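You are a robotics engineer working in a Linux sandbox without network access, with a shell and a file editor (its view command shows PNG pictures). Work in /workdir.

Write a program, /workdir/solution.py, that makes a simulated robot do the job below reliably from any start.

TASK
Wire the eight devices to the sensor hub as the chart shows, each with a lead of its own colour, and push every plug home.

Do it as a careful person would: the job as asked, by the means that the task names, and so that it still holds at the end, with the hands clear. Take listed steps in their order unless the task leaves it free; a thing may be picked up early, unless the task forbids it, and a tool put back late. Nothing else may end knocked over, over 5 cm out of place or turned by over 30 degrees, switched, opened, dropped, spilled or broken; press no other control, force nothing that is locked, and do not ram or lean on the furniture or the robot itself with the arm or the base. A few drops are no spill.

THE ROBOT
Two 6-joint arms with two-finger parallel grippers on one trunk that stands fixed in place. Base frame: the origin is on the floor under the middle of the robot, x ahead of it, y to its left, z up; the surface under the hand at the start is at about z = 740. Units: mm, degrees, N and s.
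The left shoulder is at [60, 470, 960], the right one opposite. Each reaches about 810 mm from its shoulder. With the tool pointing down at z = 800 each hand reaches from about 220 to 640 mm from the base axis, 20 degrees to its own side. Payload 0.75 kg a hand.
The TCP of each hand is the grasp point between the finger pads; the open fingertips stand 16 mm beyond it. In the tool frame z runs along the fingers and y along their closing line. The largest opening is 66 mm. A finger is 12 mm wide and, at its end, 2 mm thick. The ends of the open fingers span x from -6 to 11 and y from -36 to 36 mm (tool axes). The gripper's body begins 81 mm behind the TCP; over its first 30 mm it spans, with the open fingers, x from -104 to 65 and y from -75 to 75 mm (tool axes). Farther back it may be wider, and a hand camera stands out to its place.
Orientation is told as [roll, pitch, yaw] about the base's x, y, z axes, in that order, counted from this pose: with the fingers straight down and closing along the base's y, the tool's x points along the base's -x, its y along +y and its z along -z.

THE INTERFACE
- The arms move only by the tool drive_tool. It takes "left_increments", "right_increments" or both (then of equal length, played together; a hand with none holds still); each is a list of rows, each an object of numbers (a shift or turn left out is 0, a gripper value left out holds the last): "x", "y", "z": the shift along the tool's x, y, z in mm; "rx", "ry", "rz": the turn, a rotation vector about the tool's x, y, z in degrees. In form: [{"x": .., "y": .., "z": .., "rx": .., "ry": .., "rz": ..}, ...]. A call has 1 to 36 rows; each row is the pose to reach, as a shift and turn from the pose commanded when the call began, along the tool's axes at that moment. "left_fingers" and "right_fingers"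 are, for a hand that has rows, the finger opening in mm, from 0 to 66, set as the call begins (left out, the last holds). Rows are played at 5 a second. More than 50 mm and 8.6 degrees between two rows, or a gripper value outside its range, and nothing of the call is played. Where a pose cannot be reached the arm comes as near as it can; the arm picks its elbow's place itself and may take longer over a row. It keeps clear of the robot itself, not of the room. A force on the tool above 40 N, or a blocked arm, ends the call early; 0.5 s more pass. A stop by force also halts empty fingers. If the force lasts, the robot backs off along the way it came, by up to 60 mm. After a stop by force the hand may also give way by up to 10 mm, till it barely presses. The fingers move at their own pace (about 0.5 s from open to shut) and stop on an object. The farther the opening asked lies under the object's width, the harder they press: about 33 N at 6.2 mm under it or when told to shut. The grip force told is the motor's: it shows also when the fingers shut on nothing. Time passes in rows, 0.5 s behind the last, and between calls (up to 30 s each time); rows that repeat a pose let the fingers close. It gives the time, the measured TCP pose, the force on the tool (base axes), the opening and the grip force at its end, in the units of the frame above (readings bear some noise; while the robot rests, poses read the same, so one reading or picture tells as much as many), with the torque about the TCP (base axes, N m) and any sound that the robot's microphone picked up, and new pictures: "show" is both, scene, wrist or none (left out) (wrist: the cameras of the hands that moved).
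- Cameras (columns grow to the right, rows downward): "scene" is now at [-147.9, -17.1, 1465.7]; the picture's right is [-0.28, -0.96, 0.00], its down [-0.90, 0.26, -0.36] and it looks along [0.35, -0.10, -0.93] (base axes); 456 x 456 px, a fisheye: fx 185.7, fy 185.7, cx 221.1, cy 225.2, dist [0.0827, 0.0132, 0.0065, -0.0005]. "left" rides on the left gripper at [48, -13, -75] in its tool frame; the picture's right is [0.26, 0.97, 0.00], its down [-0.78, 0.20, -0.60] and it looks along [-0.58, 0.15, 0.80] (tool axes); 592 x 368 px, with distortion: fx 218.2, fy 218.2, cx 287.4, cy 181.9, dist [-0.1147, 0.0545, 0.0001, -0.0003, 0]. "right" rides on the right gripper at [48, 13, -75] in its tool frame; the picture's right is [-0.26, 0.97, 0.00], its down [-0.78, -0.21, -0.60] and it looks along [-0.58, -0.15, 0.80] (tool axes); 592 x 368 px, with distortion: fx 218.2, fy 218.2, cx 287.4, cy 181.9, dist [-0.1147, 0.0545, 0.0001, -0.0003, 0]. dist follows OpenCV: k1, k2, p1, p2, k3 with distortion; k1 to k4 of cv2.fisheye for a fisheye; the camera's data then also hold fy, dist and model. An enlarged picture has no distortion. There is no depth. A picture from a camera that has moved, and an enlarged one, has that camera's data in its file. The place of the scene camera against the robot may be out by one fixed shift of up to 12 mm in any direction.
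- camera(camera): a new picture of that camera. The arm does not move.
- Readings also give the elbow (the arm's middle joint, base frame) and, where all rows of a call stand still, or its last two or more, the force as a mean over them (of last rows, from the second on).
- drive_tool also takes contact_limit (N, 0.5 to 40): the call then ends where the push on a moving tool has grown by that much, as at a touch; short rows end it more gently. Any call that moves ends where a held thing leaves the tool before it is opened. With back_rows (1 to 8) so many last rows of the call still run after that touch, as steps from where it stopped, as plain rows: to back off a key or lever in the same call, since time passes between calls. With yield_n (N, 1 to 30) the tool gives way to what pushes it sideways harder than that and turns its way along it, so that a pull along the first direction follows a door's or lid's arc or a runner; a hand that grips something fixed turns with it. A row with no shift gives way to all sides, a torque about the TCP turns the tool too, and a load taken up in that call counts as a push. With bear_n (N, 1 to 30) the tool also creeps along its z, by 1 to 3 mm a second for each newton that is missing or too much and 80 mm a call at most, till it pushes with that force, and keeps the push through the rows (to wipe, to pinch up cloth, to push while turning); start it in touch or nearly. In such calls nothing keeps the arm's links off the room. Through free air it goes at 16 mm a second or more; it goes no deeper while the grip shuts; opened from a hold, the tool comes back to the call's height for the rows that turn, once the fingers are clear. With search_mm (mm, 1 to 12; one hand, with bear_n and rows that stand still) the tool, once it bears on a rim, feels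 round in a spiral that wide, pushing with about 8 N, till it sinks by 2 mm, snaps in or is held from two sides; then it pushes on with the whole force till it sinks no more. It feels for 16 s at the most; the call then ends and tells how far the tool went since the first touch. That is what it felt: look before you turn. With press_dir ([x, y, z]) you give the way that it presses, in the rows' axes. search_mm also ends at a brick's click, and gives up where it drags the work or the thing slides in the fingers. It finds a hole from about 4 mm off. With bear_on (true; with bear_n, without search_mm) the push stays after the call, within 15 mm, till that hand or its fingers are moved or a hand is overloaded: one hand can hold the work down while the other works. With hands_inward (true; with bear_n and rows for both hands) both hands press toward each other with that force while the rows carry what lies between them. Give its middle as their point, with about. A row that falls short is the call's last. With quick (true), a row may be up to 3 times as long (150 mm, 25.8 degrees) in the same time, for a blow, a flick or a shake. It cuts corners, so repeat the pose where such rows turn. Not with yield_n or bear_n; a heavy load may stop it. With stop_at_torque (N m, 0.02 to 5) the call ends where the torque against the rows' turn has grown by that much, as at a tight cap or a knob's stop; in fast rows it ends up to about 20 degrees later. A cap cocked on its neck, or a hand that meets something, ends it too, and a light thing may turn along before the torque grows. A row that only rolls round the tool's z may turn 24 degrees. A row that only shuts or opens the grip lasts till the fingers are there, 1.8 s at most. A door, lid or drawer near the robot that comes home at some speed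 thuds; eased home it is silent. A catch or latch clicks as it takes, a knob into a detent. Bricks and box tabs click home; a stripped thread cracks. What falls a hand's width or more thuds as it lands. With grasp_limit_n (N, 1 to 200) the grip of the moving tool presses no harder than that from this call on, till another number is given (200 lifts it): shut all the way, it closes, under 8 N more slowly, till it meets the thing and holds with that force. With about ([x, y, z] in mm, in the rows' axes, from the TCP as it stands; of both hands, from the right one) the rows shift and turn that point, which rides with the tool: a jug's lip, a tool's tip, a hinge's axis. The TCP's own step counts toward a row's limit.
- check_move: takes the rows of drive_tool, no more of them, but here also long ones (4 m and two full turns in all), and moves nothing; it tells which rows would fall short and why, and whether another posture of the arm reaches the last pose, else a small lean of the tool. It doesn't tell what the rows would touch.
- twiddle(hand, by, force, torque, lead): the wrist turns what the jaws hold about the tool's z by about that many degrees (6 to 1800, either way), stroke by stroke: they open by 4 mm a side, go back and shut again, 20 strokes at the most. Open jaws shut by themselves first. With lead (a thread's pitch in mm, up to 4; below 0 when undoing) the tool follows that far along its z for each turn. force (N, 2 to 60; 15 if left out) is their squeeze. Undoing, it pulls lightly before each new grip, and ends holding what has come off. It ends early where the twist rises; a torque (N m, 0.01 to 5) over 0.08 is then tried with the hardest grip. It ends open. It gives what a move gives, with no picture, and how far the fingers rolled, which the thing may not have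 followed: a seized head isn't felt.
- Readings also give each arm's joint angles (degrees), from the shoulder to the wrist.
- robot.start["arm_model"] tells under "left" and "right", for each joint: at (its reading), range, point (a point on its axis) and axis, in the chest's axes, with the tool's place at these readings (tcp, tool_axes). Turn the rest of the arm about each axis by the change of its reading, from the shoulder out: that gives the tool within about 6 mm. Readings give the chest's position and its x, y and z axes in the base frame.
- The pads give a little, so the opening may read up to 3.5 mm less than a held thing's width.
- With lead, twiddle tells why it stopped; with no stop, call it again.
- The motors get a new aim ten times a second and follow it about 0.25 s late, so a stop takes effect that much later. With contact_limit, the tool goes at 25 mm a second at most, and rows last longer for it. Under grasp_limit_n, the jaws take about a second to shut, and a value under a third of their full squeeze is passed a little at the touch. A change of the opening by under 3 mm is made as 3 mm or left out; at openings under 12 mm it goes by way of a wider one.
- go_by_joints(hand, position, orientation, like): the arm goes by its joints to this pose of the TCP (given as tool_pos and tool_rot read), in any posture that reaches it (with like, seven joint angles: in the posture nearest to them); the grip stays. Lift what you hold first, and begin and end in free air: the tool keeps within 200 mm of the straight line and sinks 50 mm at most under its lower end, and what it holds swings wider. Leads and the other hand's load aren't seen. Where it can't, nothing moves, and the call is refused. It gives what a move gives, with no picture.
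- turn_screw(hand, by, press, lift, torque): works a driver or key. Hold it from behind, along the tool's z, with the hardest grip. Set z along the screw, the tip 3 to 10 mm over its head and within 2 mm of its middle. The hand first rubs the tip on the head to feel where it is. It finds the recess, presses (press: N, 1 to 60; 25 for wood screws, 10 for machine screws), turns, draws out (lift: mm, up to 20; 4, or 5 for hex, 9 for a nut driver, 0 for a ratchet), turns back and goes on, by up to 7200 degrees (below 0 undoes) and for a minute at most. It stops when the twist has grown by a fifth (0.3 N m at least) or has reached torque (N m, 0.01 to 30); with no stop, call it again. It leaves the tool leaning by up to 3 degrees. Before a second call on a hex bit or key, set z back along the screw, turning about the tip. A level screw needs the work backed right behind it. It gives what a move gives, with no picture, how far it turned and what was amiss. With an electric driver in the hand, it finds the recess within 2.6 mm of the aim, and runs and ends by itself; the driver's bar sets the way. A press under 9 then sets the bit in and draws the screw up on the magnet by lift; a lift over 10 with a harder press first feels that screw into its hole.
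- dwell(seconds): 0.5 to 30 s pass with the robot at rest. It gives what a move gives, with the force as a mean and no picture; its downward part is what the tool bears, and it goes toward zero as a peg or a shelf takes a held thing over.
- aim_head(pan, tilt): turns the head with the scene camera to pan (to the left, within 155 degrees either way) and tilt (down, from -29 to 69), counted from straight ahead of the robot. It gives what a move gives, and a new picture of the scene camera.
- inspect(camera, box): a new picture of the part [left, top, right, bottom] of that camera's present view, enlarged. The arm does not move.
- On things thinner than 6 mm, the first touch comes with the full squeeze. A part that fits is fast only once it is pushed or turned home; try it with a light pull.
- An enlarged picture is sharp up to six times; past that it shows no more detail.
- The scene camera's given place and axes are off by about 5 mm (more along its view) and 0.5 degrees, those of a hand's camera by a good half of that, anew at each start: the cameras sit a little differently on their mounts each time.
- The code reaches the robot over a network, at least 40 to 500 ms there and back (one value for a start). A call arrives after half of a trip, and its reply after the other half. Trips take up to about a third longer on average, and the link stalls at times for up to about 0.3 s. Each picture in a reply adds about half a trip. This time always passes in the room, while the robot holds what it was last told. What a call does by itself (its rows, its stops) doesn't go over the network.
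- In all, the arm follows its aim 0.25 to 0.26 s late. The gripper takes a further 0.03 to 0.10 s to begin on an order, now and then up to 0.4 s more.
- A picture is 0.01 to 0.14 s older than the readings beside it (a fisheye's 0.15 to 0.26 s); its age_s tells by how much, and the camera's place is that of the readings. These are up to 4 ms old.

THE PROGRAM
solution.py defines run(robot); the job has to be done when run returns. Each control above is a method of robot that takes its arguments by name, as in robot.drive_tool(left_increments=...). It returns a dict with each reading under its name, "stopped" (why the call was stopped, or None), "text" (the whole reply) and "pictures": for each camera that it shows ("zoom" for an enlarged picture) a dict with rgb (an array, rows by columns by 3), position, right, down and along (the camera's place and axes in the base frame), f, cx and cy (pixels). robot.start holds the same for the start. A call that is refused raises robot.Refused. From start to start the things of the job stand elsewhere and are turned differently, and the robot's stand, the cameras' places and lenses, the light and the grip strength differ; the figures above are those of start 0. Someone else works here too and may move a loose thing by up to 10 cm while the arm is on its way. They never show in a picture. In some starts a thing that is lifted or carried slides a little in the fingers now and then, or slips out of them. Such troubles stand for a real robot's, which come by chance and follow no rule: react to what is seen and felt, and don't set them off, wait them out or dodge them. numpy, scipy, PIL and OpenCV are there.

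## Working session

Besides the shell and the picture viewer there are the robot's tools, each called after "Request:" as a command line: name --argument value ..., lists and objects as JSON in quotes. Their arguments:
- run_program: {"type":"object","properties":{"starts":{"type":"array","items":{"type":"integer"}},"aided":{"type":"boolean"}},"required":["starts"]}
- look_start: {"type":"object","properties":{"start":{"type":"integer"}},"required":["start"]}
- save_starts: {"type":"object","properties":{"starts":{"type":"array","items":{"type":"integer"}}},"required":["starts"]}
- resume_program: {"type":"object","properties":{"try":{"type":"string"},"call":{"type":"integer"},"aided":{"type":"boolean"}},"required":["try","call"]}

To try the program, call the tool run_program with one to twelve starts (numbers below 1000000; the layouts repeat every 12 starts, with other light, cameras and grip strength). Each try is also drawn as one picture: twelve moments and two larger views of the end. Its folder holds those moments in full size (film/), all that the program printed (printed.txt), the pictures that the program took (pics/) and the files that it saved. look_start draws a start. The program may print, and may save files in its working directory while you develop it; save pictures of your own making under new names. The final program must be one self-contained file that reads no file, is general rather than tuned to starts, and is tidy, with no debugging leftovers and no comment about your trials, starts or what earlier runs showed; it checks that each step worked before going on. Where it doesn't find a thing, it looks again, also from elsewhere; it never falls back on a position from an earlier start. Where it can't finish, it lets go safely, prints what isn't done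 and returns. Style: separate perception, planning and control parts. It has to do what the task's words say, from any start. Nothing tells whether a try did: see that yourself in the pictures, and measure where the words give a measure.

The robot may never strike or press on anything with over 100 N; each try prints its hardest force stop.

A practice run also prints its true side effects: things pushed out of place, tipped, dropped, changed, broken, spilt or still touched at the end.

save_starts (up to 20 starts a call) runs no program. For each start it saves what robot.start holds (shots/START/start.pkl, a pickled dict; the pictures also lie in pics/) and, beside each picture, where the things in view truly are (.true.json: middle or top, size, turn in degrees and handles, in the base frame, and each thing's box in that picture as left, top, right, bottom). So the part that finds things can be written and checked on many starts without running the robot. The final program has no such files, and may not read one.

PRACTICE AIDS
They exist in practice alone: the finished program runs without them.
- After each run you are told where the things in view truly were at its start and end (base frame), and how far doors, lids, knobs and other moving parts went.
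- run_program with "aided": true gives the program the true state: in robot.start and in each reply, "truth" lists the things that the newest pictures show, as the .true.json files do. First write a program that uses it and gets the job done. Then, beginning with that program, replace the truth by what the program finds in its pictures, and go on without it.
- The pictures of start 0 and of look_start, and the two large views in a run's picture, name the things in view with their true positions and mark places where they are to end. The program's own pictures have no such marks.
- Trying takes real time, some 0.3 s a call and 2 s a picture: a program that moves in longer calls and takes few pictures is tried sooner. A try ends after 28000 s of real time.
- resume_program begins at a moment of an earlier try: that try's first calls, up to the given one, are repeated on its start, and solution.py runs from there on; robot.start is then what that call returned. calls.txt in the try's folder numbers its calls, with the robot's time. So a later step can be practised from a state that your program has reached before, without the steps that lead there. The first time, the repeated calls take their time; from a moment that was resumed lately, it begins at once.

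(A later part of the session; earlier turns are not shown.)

```bash
cd /workdir; awk '$1>=325 && $1<=372' runs/017_start22/out.txt | cut -c1-200; echo; awk '$1>=559 && $1<=631' runs/017_start22/out.txt | cut -c1-200 | grep -v move
```

```text
325 572s leads 2:(-54,98,7 h-49 s0.83) (-48,282,7 h39 s0.00) c26 | 5:(-144,-28,7 h-10 s0.83) (-162,72,7 h40 s0.63) c17 | 6:[-126] (-27,-85,7 h40 s0.62) c22 | 8:[-90] (-160,-280,7 h-80 s0.85) c14
325 572s PICK right yellow (-160,-280,7 h-80 s0.85) lean 25 roll 0 0 cost 0.0
326 582s     move [-166.11 -249.24   71.29] miss [-0.54 -2.01 -2.25] F [1.4 2.1 3.4] trim [-0.21 -0.09 -0.35] j4 65
327 582s   fit [-0.64  0.    1.12] [-2.57 -0.36  2.41] z 8.6 score 0.71
328 584s     move [-163.19 -264.93   36.85] miss [-0.32 -0.06 -0.7 ] F [0.8 2.  3.3] trim [-0.19 -0.   -0.36] j4 60
329 585s     move [-162.5  -269.95   25.98] miss [ 0.65 -0.39  0.74] F [0.4 2.6 3.5] trim [-0.19 -0.   -0.36] j4 57
330 586s     move [-162.05 -273.3    18.73] miss [-0.21 -0.15  0.35] F [1.6 0.9 4.1] trim [-0.19 -0.   -0.36] j4 56
332 590s     move [-166.48 -240.7    89.28] miss [-0.91  1.59  0.04] F [ 0.7  0.4 -6.4] trim [-0.19 -0.   -0.36] j4 69
332 590s   width 13.3
332 590s SEAT -405.0
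333 595s     move [ -49.96 -405.     52.09] miss [0.98 0.98 2.28] F [-8.3  1.4  1.2] trim [-0.11 -0.2  -0.38] j4 19
334 595s   fit [ 0.83  0.69 -0.51] [-0.02 -0.53  1.85] z 39.2 score 0.68
334 595s   hole [0.35 1.  ] tip [-16.23  -0.66  -2.14]
335 597s     move [ -43.45 -405.09   53.83] miss [0.13 0.36 0.04] F [-8.2  0.8  2.1] trim [-0.08 -0.19 -0.4 ] j4 22
336 598s     move [ -39.45 -405.09   53.83] miss [-0.14  0.19  0.97] F [-8.9 -0.2  2.6] trim [-0.06 -0.32 -0.33] j4 23
337 599s     move [ -36.95 -405.09   53.83] miss [0.68 0.13 0.08] F [-8.6  1.2  2.7] trim [-0.05 -0.28 -0.42] j4 23
338 602s     press 9 tip [   5.37 -405.09   42.57] goal [   5.   -404.65   43.  ] F [-14.4   0.9   1.2]
339 603s     press 16 tip [   8.06 -405.29   42.66] goal [   8.   -404.65   43.  ] F [-19.9   0.2   2.2]
340 604s     press 18 tip [   8.15 -405.19   42.59] goal [   8.   -404.65   43.  ] F [-26.7   0.9  -0.1]
341 606s     press 20 tip [   8.42 -405.18   42.51] goal [   9.   -404.65   43.  ] F [-25.9   1.    1.1]
342 607s     press 22 tip [   8.6  -405.08   42.41] goal [   9.   -404.65   43.  ] F [-23.4   2.6   1.9]
343 608s     press 24 tip [   8.82 -405.05   42.48] goal [   9.   -404.65   43.  ] F [-24.3   0.9   1. ]
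345 611s     move [ -49.45 -405.09   53.83] miss [0.93 2.09 0.42] F [-4.9  0.4  0.1] trim [ 0.14 -0.25 -0.53] j4 22
346 611s   fit [ 0.76  0.03 -0.86] [-0.09  0.19 -3.04] z 41.7 score 0.64
346 611s   hole [0.03 1.2 ] tip [-15.26  -1.76  -1.89]
347 613s     move [ -44.82 -405.53   54.46] miss [-0.39 -0.21 -1.54] F [ 9.5 -0.5 -6.5] trim [ 0.12 -0.09 -0.55] j4 18
348 614s     move [ -40.82 -405.53   54.46] miss [-0.39 -0.07 -0.1 ] F [-7.8 -1.4  2.8] trim [ 0.12 -0.11 -0.51] j4 19
349 617s     press 9 tip [   5.72 -405.14   42.26] goal [   5.   -404.97   43.2 ] F [-12.    0.    2.2]
350 618s     press 16 tip [   9.2  -405.07   41.76] goal [   8.   -404.97   43.2 ] F [-17.4   0.3  -1. ]
351 620s     press 18 tip [   9.3  -405.03   41.76] goal [   8.   -404.97   43.2 ] F [-24.8  -0.5  -0.7]
352 621s     press 20 tip [   9.69 -405.09   41.65] goal [   9.   -404.97   43.2 ] F [-21.2   0.6   1.1]
353 622s     press 22 tip [   9.99 -405.09   41.65] goal [   9.   -404.97   43.2 ] F [-29.2  -0.2  -0.6]
354 623s     press 24 tip [  10.08 -405.06   41.59] goal [   9.   -404.97   43.2 ] F [-26.8   1.3  -0.8]
356 626s     move [ -50.82 -405.53   54.46] miss [-0.03 -0.28  2.84] F [-4.4 -0.2 -1.4] trim [ 0.09 -0.46 -0.36] j4 17
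357 626s   fit [-0.1   0.03 -0.41] [-0.02  0.09 -1.15] z 39.9 score 0.70
357 626s   hole [0.26 0.92] tip [-15.17   0.34  -2.91]
358 628s     move [ -44.96 -405.37   54.42] miss [-0.15 -0.87 -0.3 ] F [-4.8  0.1  1.3] trim [ 0.01 -0.44 -0.35] j4 16
359 629s     move [ -40.96 -405.37   54.42] miss [-0.59 -0.45 -1.19] F [-7.5  1.7  2.7] trim [-0.03 -0.34 -0.33] j4 16
360 630s     move [ -38.46 -405.37   54.42] miss [-0.6  -0.76 -0.18] F [-8.8 -0.1  2.9] trim [-0.09 -0.37 -0.26] j4 17
361 633s     press 9 tip [   3.36 -405.25   43.93] goal [   5.   -404.74   42.92] F [-19.6   0.9   4.9]
362 634s     press 16 tip [   3.65 -405.4    43.04] goal [   8.   -404.74   42.92] F [-31.7  -0.9   5.3]
363 636s     press 18 tip [   3.67 -405.25   42.77] goal [   8.   -404.74   42.92] F [-34.7   1.6   5.4]
364 637s     press 20 tip [   4.16 -405.41   41.14] goal [   9.   -404.74   42.92] F [-33.6  -0.6   5.9]
365 638s     press 22 tip [   4.36 -405.28   40.85] goal [   9.   -404.74   42.92] F [-33.4   1.4   3.8]
366 639s     press 24 tip [   4.42 -405.21   40.72] goal [   9.   -404.74   42.92] F [-32.6   2.    5. ]
368 642s     move [ -50.96 -405.37   54.42] miss [0.28 4.57 1.77] F [-6.2 -1.7 -0.3] trim [ 0.33 -0.55 -0.24] j4 16
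369 642s   fit [-0.67 -0.07  1.44] [-0.08 -0.47  3.46] z 42.5 score 0.55
369 642s   fit [-0.78 -0.12  0.89] [-0.24  0.28  5.76] z 42.0 score 0.67
369 642s   hole [0.11 1.37] tip [-16.26  -4.62   2.51]
370 645s     move [ -43.07 -405.53   54.7 ] miss [-0.88 -1.47 -1.83] F [-8.4 -1.9  1.6] trim [ 0.2  -0.4  -0.21] j4 25
371 646s     move [ -39.07 -405.53   54.7 ] miss [ 0.54 -1.92  0.52] F [-8.2  0.4  2.8] trim [ 0.03 -0.43 -0.24] j4 26
372 647s     move [ -36.57 -405.53   54.7 ] miss [ 0.94 -0.93  0.01] F [-8.5  0.6  3.5] trim [-0.06 -0.37 -0.35] j4 26

559 949s   width 13.5
559 949s SEAT -405.0
561 953s   fit [ 1.55  1.3  -0.81] [-0.02  0.64  1.42] z 42.3 score 0.65
561 953s   hole [0.43 1.24] tip [-12.49   2.32   1.06]
564 958s     press 9 tip [   5.09 -404.64   42.15] goal [   5.   -404.57   43.24] F [-13.    1.7   1.3]
565 960s     press 16 tip [   8.38 -404.46   41.94] goal [   8.   -404.57   43.24] F [-23.3   0.6   0.2]
566 961s     press 18 tip [   8.63 -404.44   41.9 ] goal [   8.   -404.57   43.24] F [-24.4   0.5  -0.3]
567 962s     press 20 tip [   9.03 -404.47   41.99] goal [   9.   -404.57   43.24] F [-28.3  -0.2  -0.2]
568 964s     press 22 tip [  10.91 -404.36   42.68] goal [   9.   -404.57   43.24] F [-21.8   0.9  -0.1]
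569 965s     press 24 tip [  11.2  -404.43   42.77] goal [   9.   -404.57   43.24] F [-25.3   1.2  -4.7]
572 968s   fit [ 1.32 -0.02 -0.36] [-0.12  0.69 -3.38] z 40.5 score 0.60
572 968s   hole [0.44 1.21] tip [-14.46  -0.93  -3.18]
575 973s     press 9 tip [   6.92 -404.55   43.36] goal [   5.   -404.56   43.21] F [-13.1   1.1   1. ]
576 975s     press 16 tip [   9.21 -403.96   43.33] goal [   8.   -404.56   43.21] F [-22.3   0.2  -0.1]
577 976s     press 18 tip [   9.54 -403.99   43.35] goal [   8.   -404.56   43.21] F [-20.6   1.   -0.3]
578 977s     press 20 tip [  10.18 -404.17   43.33] goal [   9.   -404.56   43.21] F [-25.3   1.3   0.3]
579 979s     press 22 tip [  10.34 -404.05   43.25] goal [   9.   -404.56   43.21] F [-26.3   1.5   0.6]
580 980s     press 24 tip [  10.61 -404.04   43.24] goal [   9.   -404.56   43.21] F [-27.7   0.    0.9]
583 983s   fit [-0.05  0.06 -0.36] [-0.03 -0.26 -1.7 ] z 41.5 score 0.67
583 983s   hole [-0.01  1.61] tip [-13.2   -1.64  -1.34]
587 990s     press 9 tip [   6.24 -404.37   43.4 ] goal [   5.   -405.01   43.61] F [-12.1   0.7   1.4]
588 992s     press 16 tip [   9.35 -404.25   43.88] goal [   8.   -405.01   43.61] F [-21.4   0.4   1.5]
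589 993s     press 18 tip [   9.52 -404.16   43.91] goal [   8.   -405.01   43.61] F [-20.2   1.5   0.6]
590 994s     press 20 tip [   9.57 -404.16   43.76] goal [   9.   -405.01   43.61] F [-26.    0.5  -0.7]
591 995s     press 22 tip [   9.64 -404.01   43.68] goal [   9.   -405.01   43.61] F [-22.7   1.6   2.6]
592 996s     press 24 tip [   9.78 -403.98   43.46] goal [   9.   -405.01   43.61] F [-23.3   0.4   2.5]
595 999s   fit [-1.84 -0.37 -0.49] [-0.12 -0.11 -3.52] z 41.1 score 0.64
595 999s   hole [-0.27  1.17] tip [-16.54  -1.76  -2.67]
599 1006s     press 9 tip [   4.89 -404.67   42.22] goal [   5.   -405.27   43.17] F [-13.2   0.3   3.7]
600 1008s     press 16 tip [   7.83 -404.89   42.06] goal [   8.   -405.27   43.17] F [-21.3  -1.2   2.6]
601 1009s     press 18 tip [   8.09 -404.82   42.06] goal [   8.   -405.27   43.17] F [-22.2  -3.2   3.8]
602 1010s     press 20 tip [   8.29 -404.49   42.07] goal [   9.   -405.27   43.17] F [-22.6  -2.2   2.1]
603 1011s     press 22 tip [   8.52 -404.32   42.  ] goal [   9.   -405.27   43.17] F [-21.3  -2.7   2.5]
604 1012s     press 24 tip [  10.95 -404.25   43.26] goal [   9.   -405.27   43.17] F [-20.8  -0.1   1.2]
605 1014s    ! ['heard: snap'] None
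606 1015s    ! ['heard: pop'] None
607 1015s   fit [1.72 0.37 0.65] [-0.02  0.16 -1.19] z 42.3 score 0.61
607 1015s   hole [0.02 1.77] tip [-12.43  -0.81  -0.35]
611 1022s     press 9 tip [   6.01 -404.32   44.56] goal [   5.   -404.98   43.77] F [-11.3   0.2   3.5]
612 1024s     press 16 tip [   8.39 -404.32   44.57] goal [   8.   -404.98   43.77] F [-16.5  -0.3   2.4]
613 1025s     press 18 tip [   8.85 -404.4    44.58] goal [   8.   -404.98   43.77] F [-19.3  -1.5   4.1]
614 1026s     press 20 tip [   9.63 -404.2    44.45] goal [   9.   -404.98   43.77] F [-20.4  -1.7   7.1]
615 1028s     press 22 tip [   9.62 -404.13   44.34] goal [   9.   -404.98   43.77] F [-23.6  -0.9   5.4]
616 1029s     press 24 tip [   9.82 -404.02   44.26] goal [   9.   -404.98   43.77] F [-25.4  -0.7   5.6]
619 1032s   fit [-1.43 -0.3  -0.89] [-0.08 -0.84 -3.4 ] z 43.2 score 0.68
619 1032s   hole [-0.07  1.52] tip [-14.5   -2.    -0.32]
623 1039s     press 9 tip [   6.08 -405.2    42.65] goal [   5.   -405.07   43.52] F [-10.2   1.4   5.8]
624 1040s     press 16 tip [   9.14 -405.09   42.9 ] goal [   8.   -405.07   43.52] F [-19.5   1.2   7.9]
625 1042s     press 18 tip [   9.38 -405.08   42.86] goal [   8.   -405.07   43.52] F [-21.1   0.1   5.6]
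626 1043s     press 20 tip [  11.31 -405.11   42.8 ] goal [   9.   -405.07   43.52] F [-19.7   0.8   5.6]
627 1044s     press 22 tip [  11.96 -405.24   42.88] goal [   9.   -405.07   43.52] F [-20.4   0.8   6.2]
628 1045s    ! ['heard: snap'] None
628 1045s     press 24 tip [  13.66 -405.19   43.64] goal [   9.   -405.07   43.52] F [-21.3   0.1   6.8]
631 1050s SEATED
```

```bash
cd /workdir; awk '$1>=158 && $1<=213' runs/017_start25/out.txt | cut -c1-200; echo; awk '$1>=251 && $1<=290' runs/017_start25/out.txt | cut -c1-200 | grep -v move
```

```text
158 238s leads 1:(-48,376,7 h18 s0.83) (-58,420,7 h18 s0.83) c4 | 2:(-117,275,7 h19 s0.78) (-128,320,7 h19 s0.77) c11 | 3:(-56,176,7 h-12 s0.76) (-60,210,7 h-1 s0.77) c14 | 6:(-66,-204,7 h-32 s0.81) [
158 238s PICK right yellow (-66,-204,7 h-32 s0.81) lean 25 roll 0 0 cost 0.0
159 245s     move [ -92.61 -187.08   71.29] miss [-1.17  0.02 -0.04] F [-8.3 -6.8  2.7] trim [-0.01 -0.55 -0.32] j4 48
160 245s   fit [-1.4  -0.2  -0.14] [-1.81 -2.75  0.13] z 7.3 score 0.78
161 247s     move [ -79.87 -194.98   36.85] miss [-0.18 -1.43 -1.23] F [-6.8 -4.4  5.5] trim [-0.09 -0.48 -0.26] j4 45
162 248s     move [ -75.71 -197.89   25.98] miss [ 0.19  0.46 -0.25] F [-7.6 -5.7  4.4] trim [-0.09 -0.48 -0.26] j4 44
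163 249s     move [ -72.94 -199.83   18.73] miss [0.57 0.36 0.37] F [-7.6 -6.   4.6] trim [-0.09 -0.48 -0.26] j4 43
165 252s     move [ -99.9  -180.98   89.28] miss [-10.75   9.64   5.86] F [ 16.    5.9 -16.9] trim [-0.09 -0.48 -0.26] j4 52
165 252s   width 13.4
165 252s SEAT -265.0
166 256s     move [ -50.49 -265.     53.06] miss [ 3.9  -9.87  0.19] F [-11.6   0.1   2.5] trim [-0.65 -0.51 -0.23] j4 21
167 256s   fit [ 1.97 -0.24 -0.15] [-0.   -0.03  0.47] z 41.7 score 0.73
167 256s   hole [0.61 0.61] tip [-17.91  10.35  -0.04]
168 257s     move [ -45.37 -264.09   53.9 ] miss [ 1.98 -3.48  0.65] F [-11.8  -1.4   2. ] trim [-0.99 -0.54 -0.27] j4 23
169 258s    ! ['heard: pop'] None
169 258s     move [ -41.37 -264.09   53.9 ] miss [-2.79  5.4   0.26] F [-9.5 -2.6  2.4] trim [-0.48 -0.62 -0.18] j4 23
170 259s     move [ -38.87 -264.09   53.9 ] miss [-0.3   1.91  0.16] F [-7.9 -4.3  3.8] trim [-0.32 -0.6  -0.23] j4 23
171 262s     press 9 tip [   5.81 -264.69   42.96] goal [   5.   -264.39   42.61] F [-9.6  0.7  0.6]
172 263s     press 16 tip [   7.62 -264.75   42.77] goal [   8.   -264.39   42.61] F [-22.4  -0.5   1.2]
173 264s     press 18 tip [   8.11 -264.77   42.72] goal [   8.   -264.39   42.61] F [-27.1  -3.8   1.3]
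174 265s     press 20 tip [   8.35 -265.03   42.72] goal [   9.   -264.39   42.61] F [-27.6  -1.2   1.4]
175 266s    ! ['heard: snap'] None
175 266s     press 22 tip [  12.21 -265.15   42.85] goal [   9.   -264.39   42.61] F [-17.9   1.8  -0.6]
178 270s     move [ -53.08 -265.44  117.7 ] miss [-1.1   1.51 -1.14] F [ 9.7  4.6 -6. ] trim [-0.32 -0.6  -0.23] j4 31
178 270s SEATED
179 273s    ! ['heard: pop'] None
182 273s leads 1:(-48,376,7 h18 s0.83) (-58,420,7 h18 s0.83) c4 | 2:(-117,275,7 h19 s0.78) (-128,320,7 h19 s0.77) c11 | 3:(-56,176,7 h-12 s0.76) (-60,210,7 h-0 s0.77) c9 | 7:(-51,-236,7 h-21 s0.60) (-
182 273s PICK left yellow (-56,176,7 h-12 s0.76) lean 28 roll 0 -35 cost 3.8
183 280s     move [-89.56 183.03  70.03] miss [ 0.04 -1.77 -0.29] F [-6.   5.5  3.7] trim [-0.1  -0.27 -0.57] j4 27
184 280s   fit [-0.07  0.58  0.03] [-0.06 -0.28  0.76] z 7.5 score 0.72
185 282s     move [-72.14 180.09  36.48] miss [ 1.29  2.99 -1.27] F [-7.7  6.2  5.9] trim [-0.34 -0.2  -0.52] j4 24
186 283s     move [-66.63 178.92  25.89] miss [-0.31  0.98 -2.52] F [-7.2  6.   7.8] trim [-0.34 -0.2  -0.52] j4 23
187 284s     move [-62.95 178.14  18.82] miss [-0.6   2.22 -4.15] F [-8.8  6.1 11.3] trim [-0.34 -0.2  -0.52] j4 23
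189 287s     move [-99.65 185.91  89.37] miss [-2.1  -0.77  0.17] F [ 8.1 -7.7 -6.4] trim [-0.34 -0.2  -0.52] j4 28
189 287s   width 13.1
189 287s SEAT -18.0
190 291s     move [-49.78  -9.07  54.75] miss [-1.01 -3.    3.8 ] F [-12.2  11.3   3.7] trim [-0.18 -0.35 -0.66] j4 15
191 291s   fit [0.84 2.07 0.04] [-0.    0.58  0.65] z 38.1 score 0.63
191 291s   hole None tip [-14.22   5.56  -3.78]
192 292s     move [-43.41 -11.11  54.83] miss [5.31 1.37 4.94] F [-12.2  10.3   3.4] trim [-0.47 -0.49 -0.91] j4 17
193 294s     move [-39.41 -11.11  54.83] miss [9.17 4.33 4.28] F [-14.7  11.8   3. ] trim [-1.03 -0.52 -1.28] j4 18
194 294s     move [-36.91 -11.11  54.83] miss [11.37  6.2   5.82] F [-19.7  14.8   2.4] trim [-1.5  -0.68 -1.5 ] j4 18
195 297s     press 9 tip [-13.53 -29.67  34.74] goal [  5. -18.  42.] F [-35.3  17.4   2.2]
197 300s     move [-49.41 -11.11  54.83] miss [-1.61  2.78 -1.25] F [-10.1   6.8   1.8] trim [-1.5  -0.94 -0.94] j4 16
198 300s   fit [-0.46 -0.44  0.45] [ 0.   -0.06  0.07] z 43.7 score 0.64
198 300s   hole [ 1.29 -0.16] tip [-13.85  -3.27   1.75]
199 301s     move [-42.95  -9.35  54.19] miss [ 4.73  4.57 -1.84] F [-14.8   9.6   2.9] trim [-1.5  -0.82 -0.96] j4 16
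200 302s     move [-38.95  -9.35  54.19] miss [8.28 6.29 0.08] F [-20.   13.5   3.2] trim [-1.5  -0.73 -1.11] j4 17
201 303s     move [-36.45  -9.35  54.19] miss [10.48  7.36  1.3 ] F [-18.3  12.5   2. ] trim [-1.5  -0.67 -1.34] j4 18
202 305s     press 9 tip [-10.93 -28.08  35.65] goal [  5.   -16.71  41.84] F [-29.5  13.4   0.3]
204 308s     move [-48.95  -9.35  54.19] miss [-15.5   -7.99  -4.08] F [-4.6  3.3  1.1] trim [-0.94 -0.79 -0.78] j4 15
205 308s   fit [ 2.44 -0.12  0.72] [-0.01  0.36 -0.6 ] z 46.8 score 0.70
205 308s   hole None tip [ 3.2  10.16  4.65]
206 310s     move [-45.45 -10.72  53.79] miss [-9.64 -6.4  -5.08] F [-9.7 11.3  3.8] trim [-0.38 -0.52 -0.73] j4 15
207 311s     move [-41.45 -10.72  53.79] miss [-5.03 -2.88 -2.41] F [-8.9 11.   3.5] trim [-0.04 -0.45 -0.62] j4 16
208 312s     move [-38.95 -10.72  53.79] miss [-1.32 -0.   -0.97] F [-5.6  5.7  2.2] trim [ 0.02 -0.47 -0.49] j4 17
209 314s     press 9 tip [26.28  0.83 46.09] goal [  5. -18.  42.] F [-12.7   6.5   4.5]
210 316s     press 16 tip [26.8   0.96 45.55] goal [  8. -18.  42.] F [-31.7  19.8   7.4]
211 317s    ! [] stopped in row 2 (left hand): the force on the tool passed its limit at 40 N (the readings are from after the stop); the commanded pose is now the measured one
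211 317s TROUBLE the left arm was stopped (stopped in row 2 (left hand): the force on the tool passed its limit at 40 N (the readings are from after the stop); the commanded pose is now the measured o
212 318s     move [-50.82   5.87  92.55] miss [ -3.6    1.95 -17.15] F [ 11.1 -11.   -5.5] trim [ 0.02 -0.47 -0.49] j4 18
212 318s LAY (-56,177,7 h-12 s0.76)
213 322s     move [-69.79 178.77  33.49] miss [ -5.43   5.6  -14.68] F [-7.   6.5  4.4] trim [-0.01  0.09 -0.13] j4 24

251 380s   width 13.1
251 380s SEAT -335.0
253 383s   fit [ 0.77 -0.38  0.56] [-0.01  0.03  1.1 ] z 43.1 score 0.69
253 383s   hole [0.87 0.38] tip [-14.63  -0.18   1.67]
256 388s     press 9 tip [   5.52 -334.82   43.06] goal [   5.   -334.13   42.38] F [-14.7  -1.5   0.7]
257 389s     press 16 tip [   7.4  -334.91   42.99] goal [   8.   -334.13   42.38] F [-19.3  -1.    4.6]
258 390s     press 18 tip [   7.46 -334.85   42.91] goal [   8.   -334.13   42.38] F [-25.2  -0.9   3.9]
259 391s     press 20 tip [   7.74 -334.82   42.86] goal [   9.   -334.13   42.38] F [-30.8  -2.    2.1]
260 392s     press 22 tip [   8.24 -334.85   42.95] goal [   9.   -334.13   42.38] F [-27.7  -1.3   3.4]
261 393s     press 24 tip [   8.56 -334.9    42.87] goal [   9.   -334.13   42.38] F [-32.   -3.1   3.5]
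264 396s   fit [ 1.39 -0.4  -0.45] [-0.05 -0.11 -2.57] z 41.1 score 0.64
264 396s   hole [0.67 0.47] tip [-12.24   0.94  -1.97]
267 400s     press 9 tip [   5.69 -335.08   43.29] goal [   5.   -334.33   42.47] F [-14.   -1.3   0. ]
268 402s     press 16 tip [   8.11 -335.04   43.64] goal [   8.   -334.33   42.47] F [-21.5  -2.6   6. ]
269 403s     press 18 tip [   8.27 -335.04   43.66] goal [   8.   -334.33   42.47] F [-25.1  -1.1   1.7]
270 404s     press 20 tip [   8.55 -335.11   43.7 ] goal [   9.   -334.33   42.47] F [-24.6  -0.4   3.9]
271 405s     press 22 tip [   8.75 -335.32   43.59] goal [   9.   -334.33   42.47] F [-26.5  -0.9   4.4]
272 406s     press 24 tip [   9.08 -335.31   43.67] goal [   9.   -334.33   42.47] F [-30.   -2.8   4.8]
275 408s   fit [ 0.35 -0.14 -0.86] [-0.06 -0.3  -2.65] z 39.8 score 0.62
275 408s   hole [0.83 0.38] tip [-14.32  -0.45  -3.45]
279 414s     press 9 tip [   6.27 -334.86   42.84] goal [   5.   -334.17   42.38] F [-14.5  -2.2   1.4]
280 415s     press 16 tip [   8.73 -334.88   42.87] goal [   8.   -334.17   42.38] F [-21.8  -1.8   4.3]
281 416s     press 18 tip [   9.08 -335.07   42.88] goal [   8.   -334.17   42.38] F [-24.3  -2.4   4.1]
282 417s     press 20 tip [   9.53 -335.24   42.87] goal [   9.   -334.17   42.38] F [-26.6  -3.6   6.1]
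283 418s     press 22 tip [   9.83 -335.23   42.85] goal [   9.   -334.17   42.38] F [-24.8  -1.    7. ]
284 419s     press 24 tip [  10.77 -335.33   42.82] goal [   9.   -334.17   42.38] F [-23.    0.7   7.4]
287 422s   fit [-0.03 -0.11 -0.56] [-0.   -0.01 -0.21] z 39.2 score 0.59
287 422s   fit [-4.85 -0.18 -1.17] [ -1.22  -0.5  -11.68] z 38.6 score 0.62
287 422s   hole [1.19 0.18] tip [-19.91   0.38  -9.01]
```

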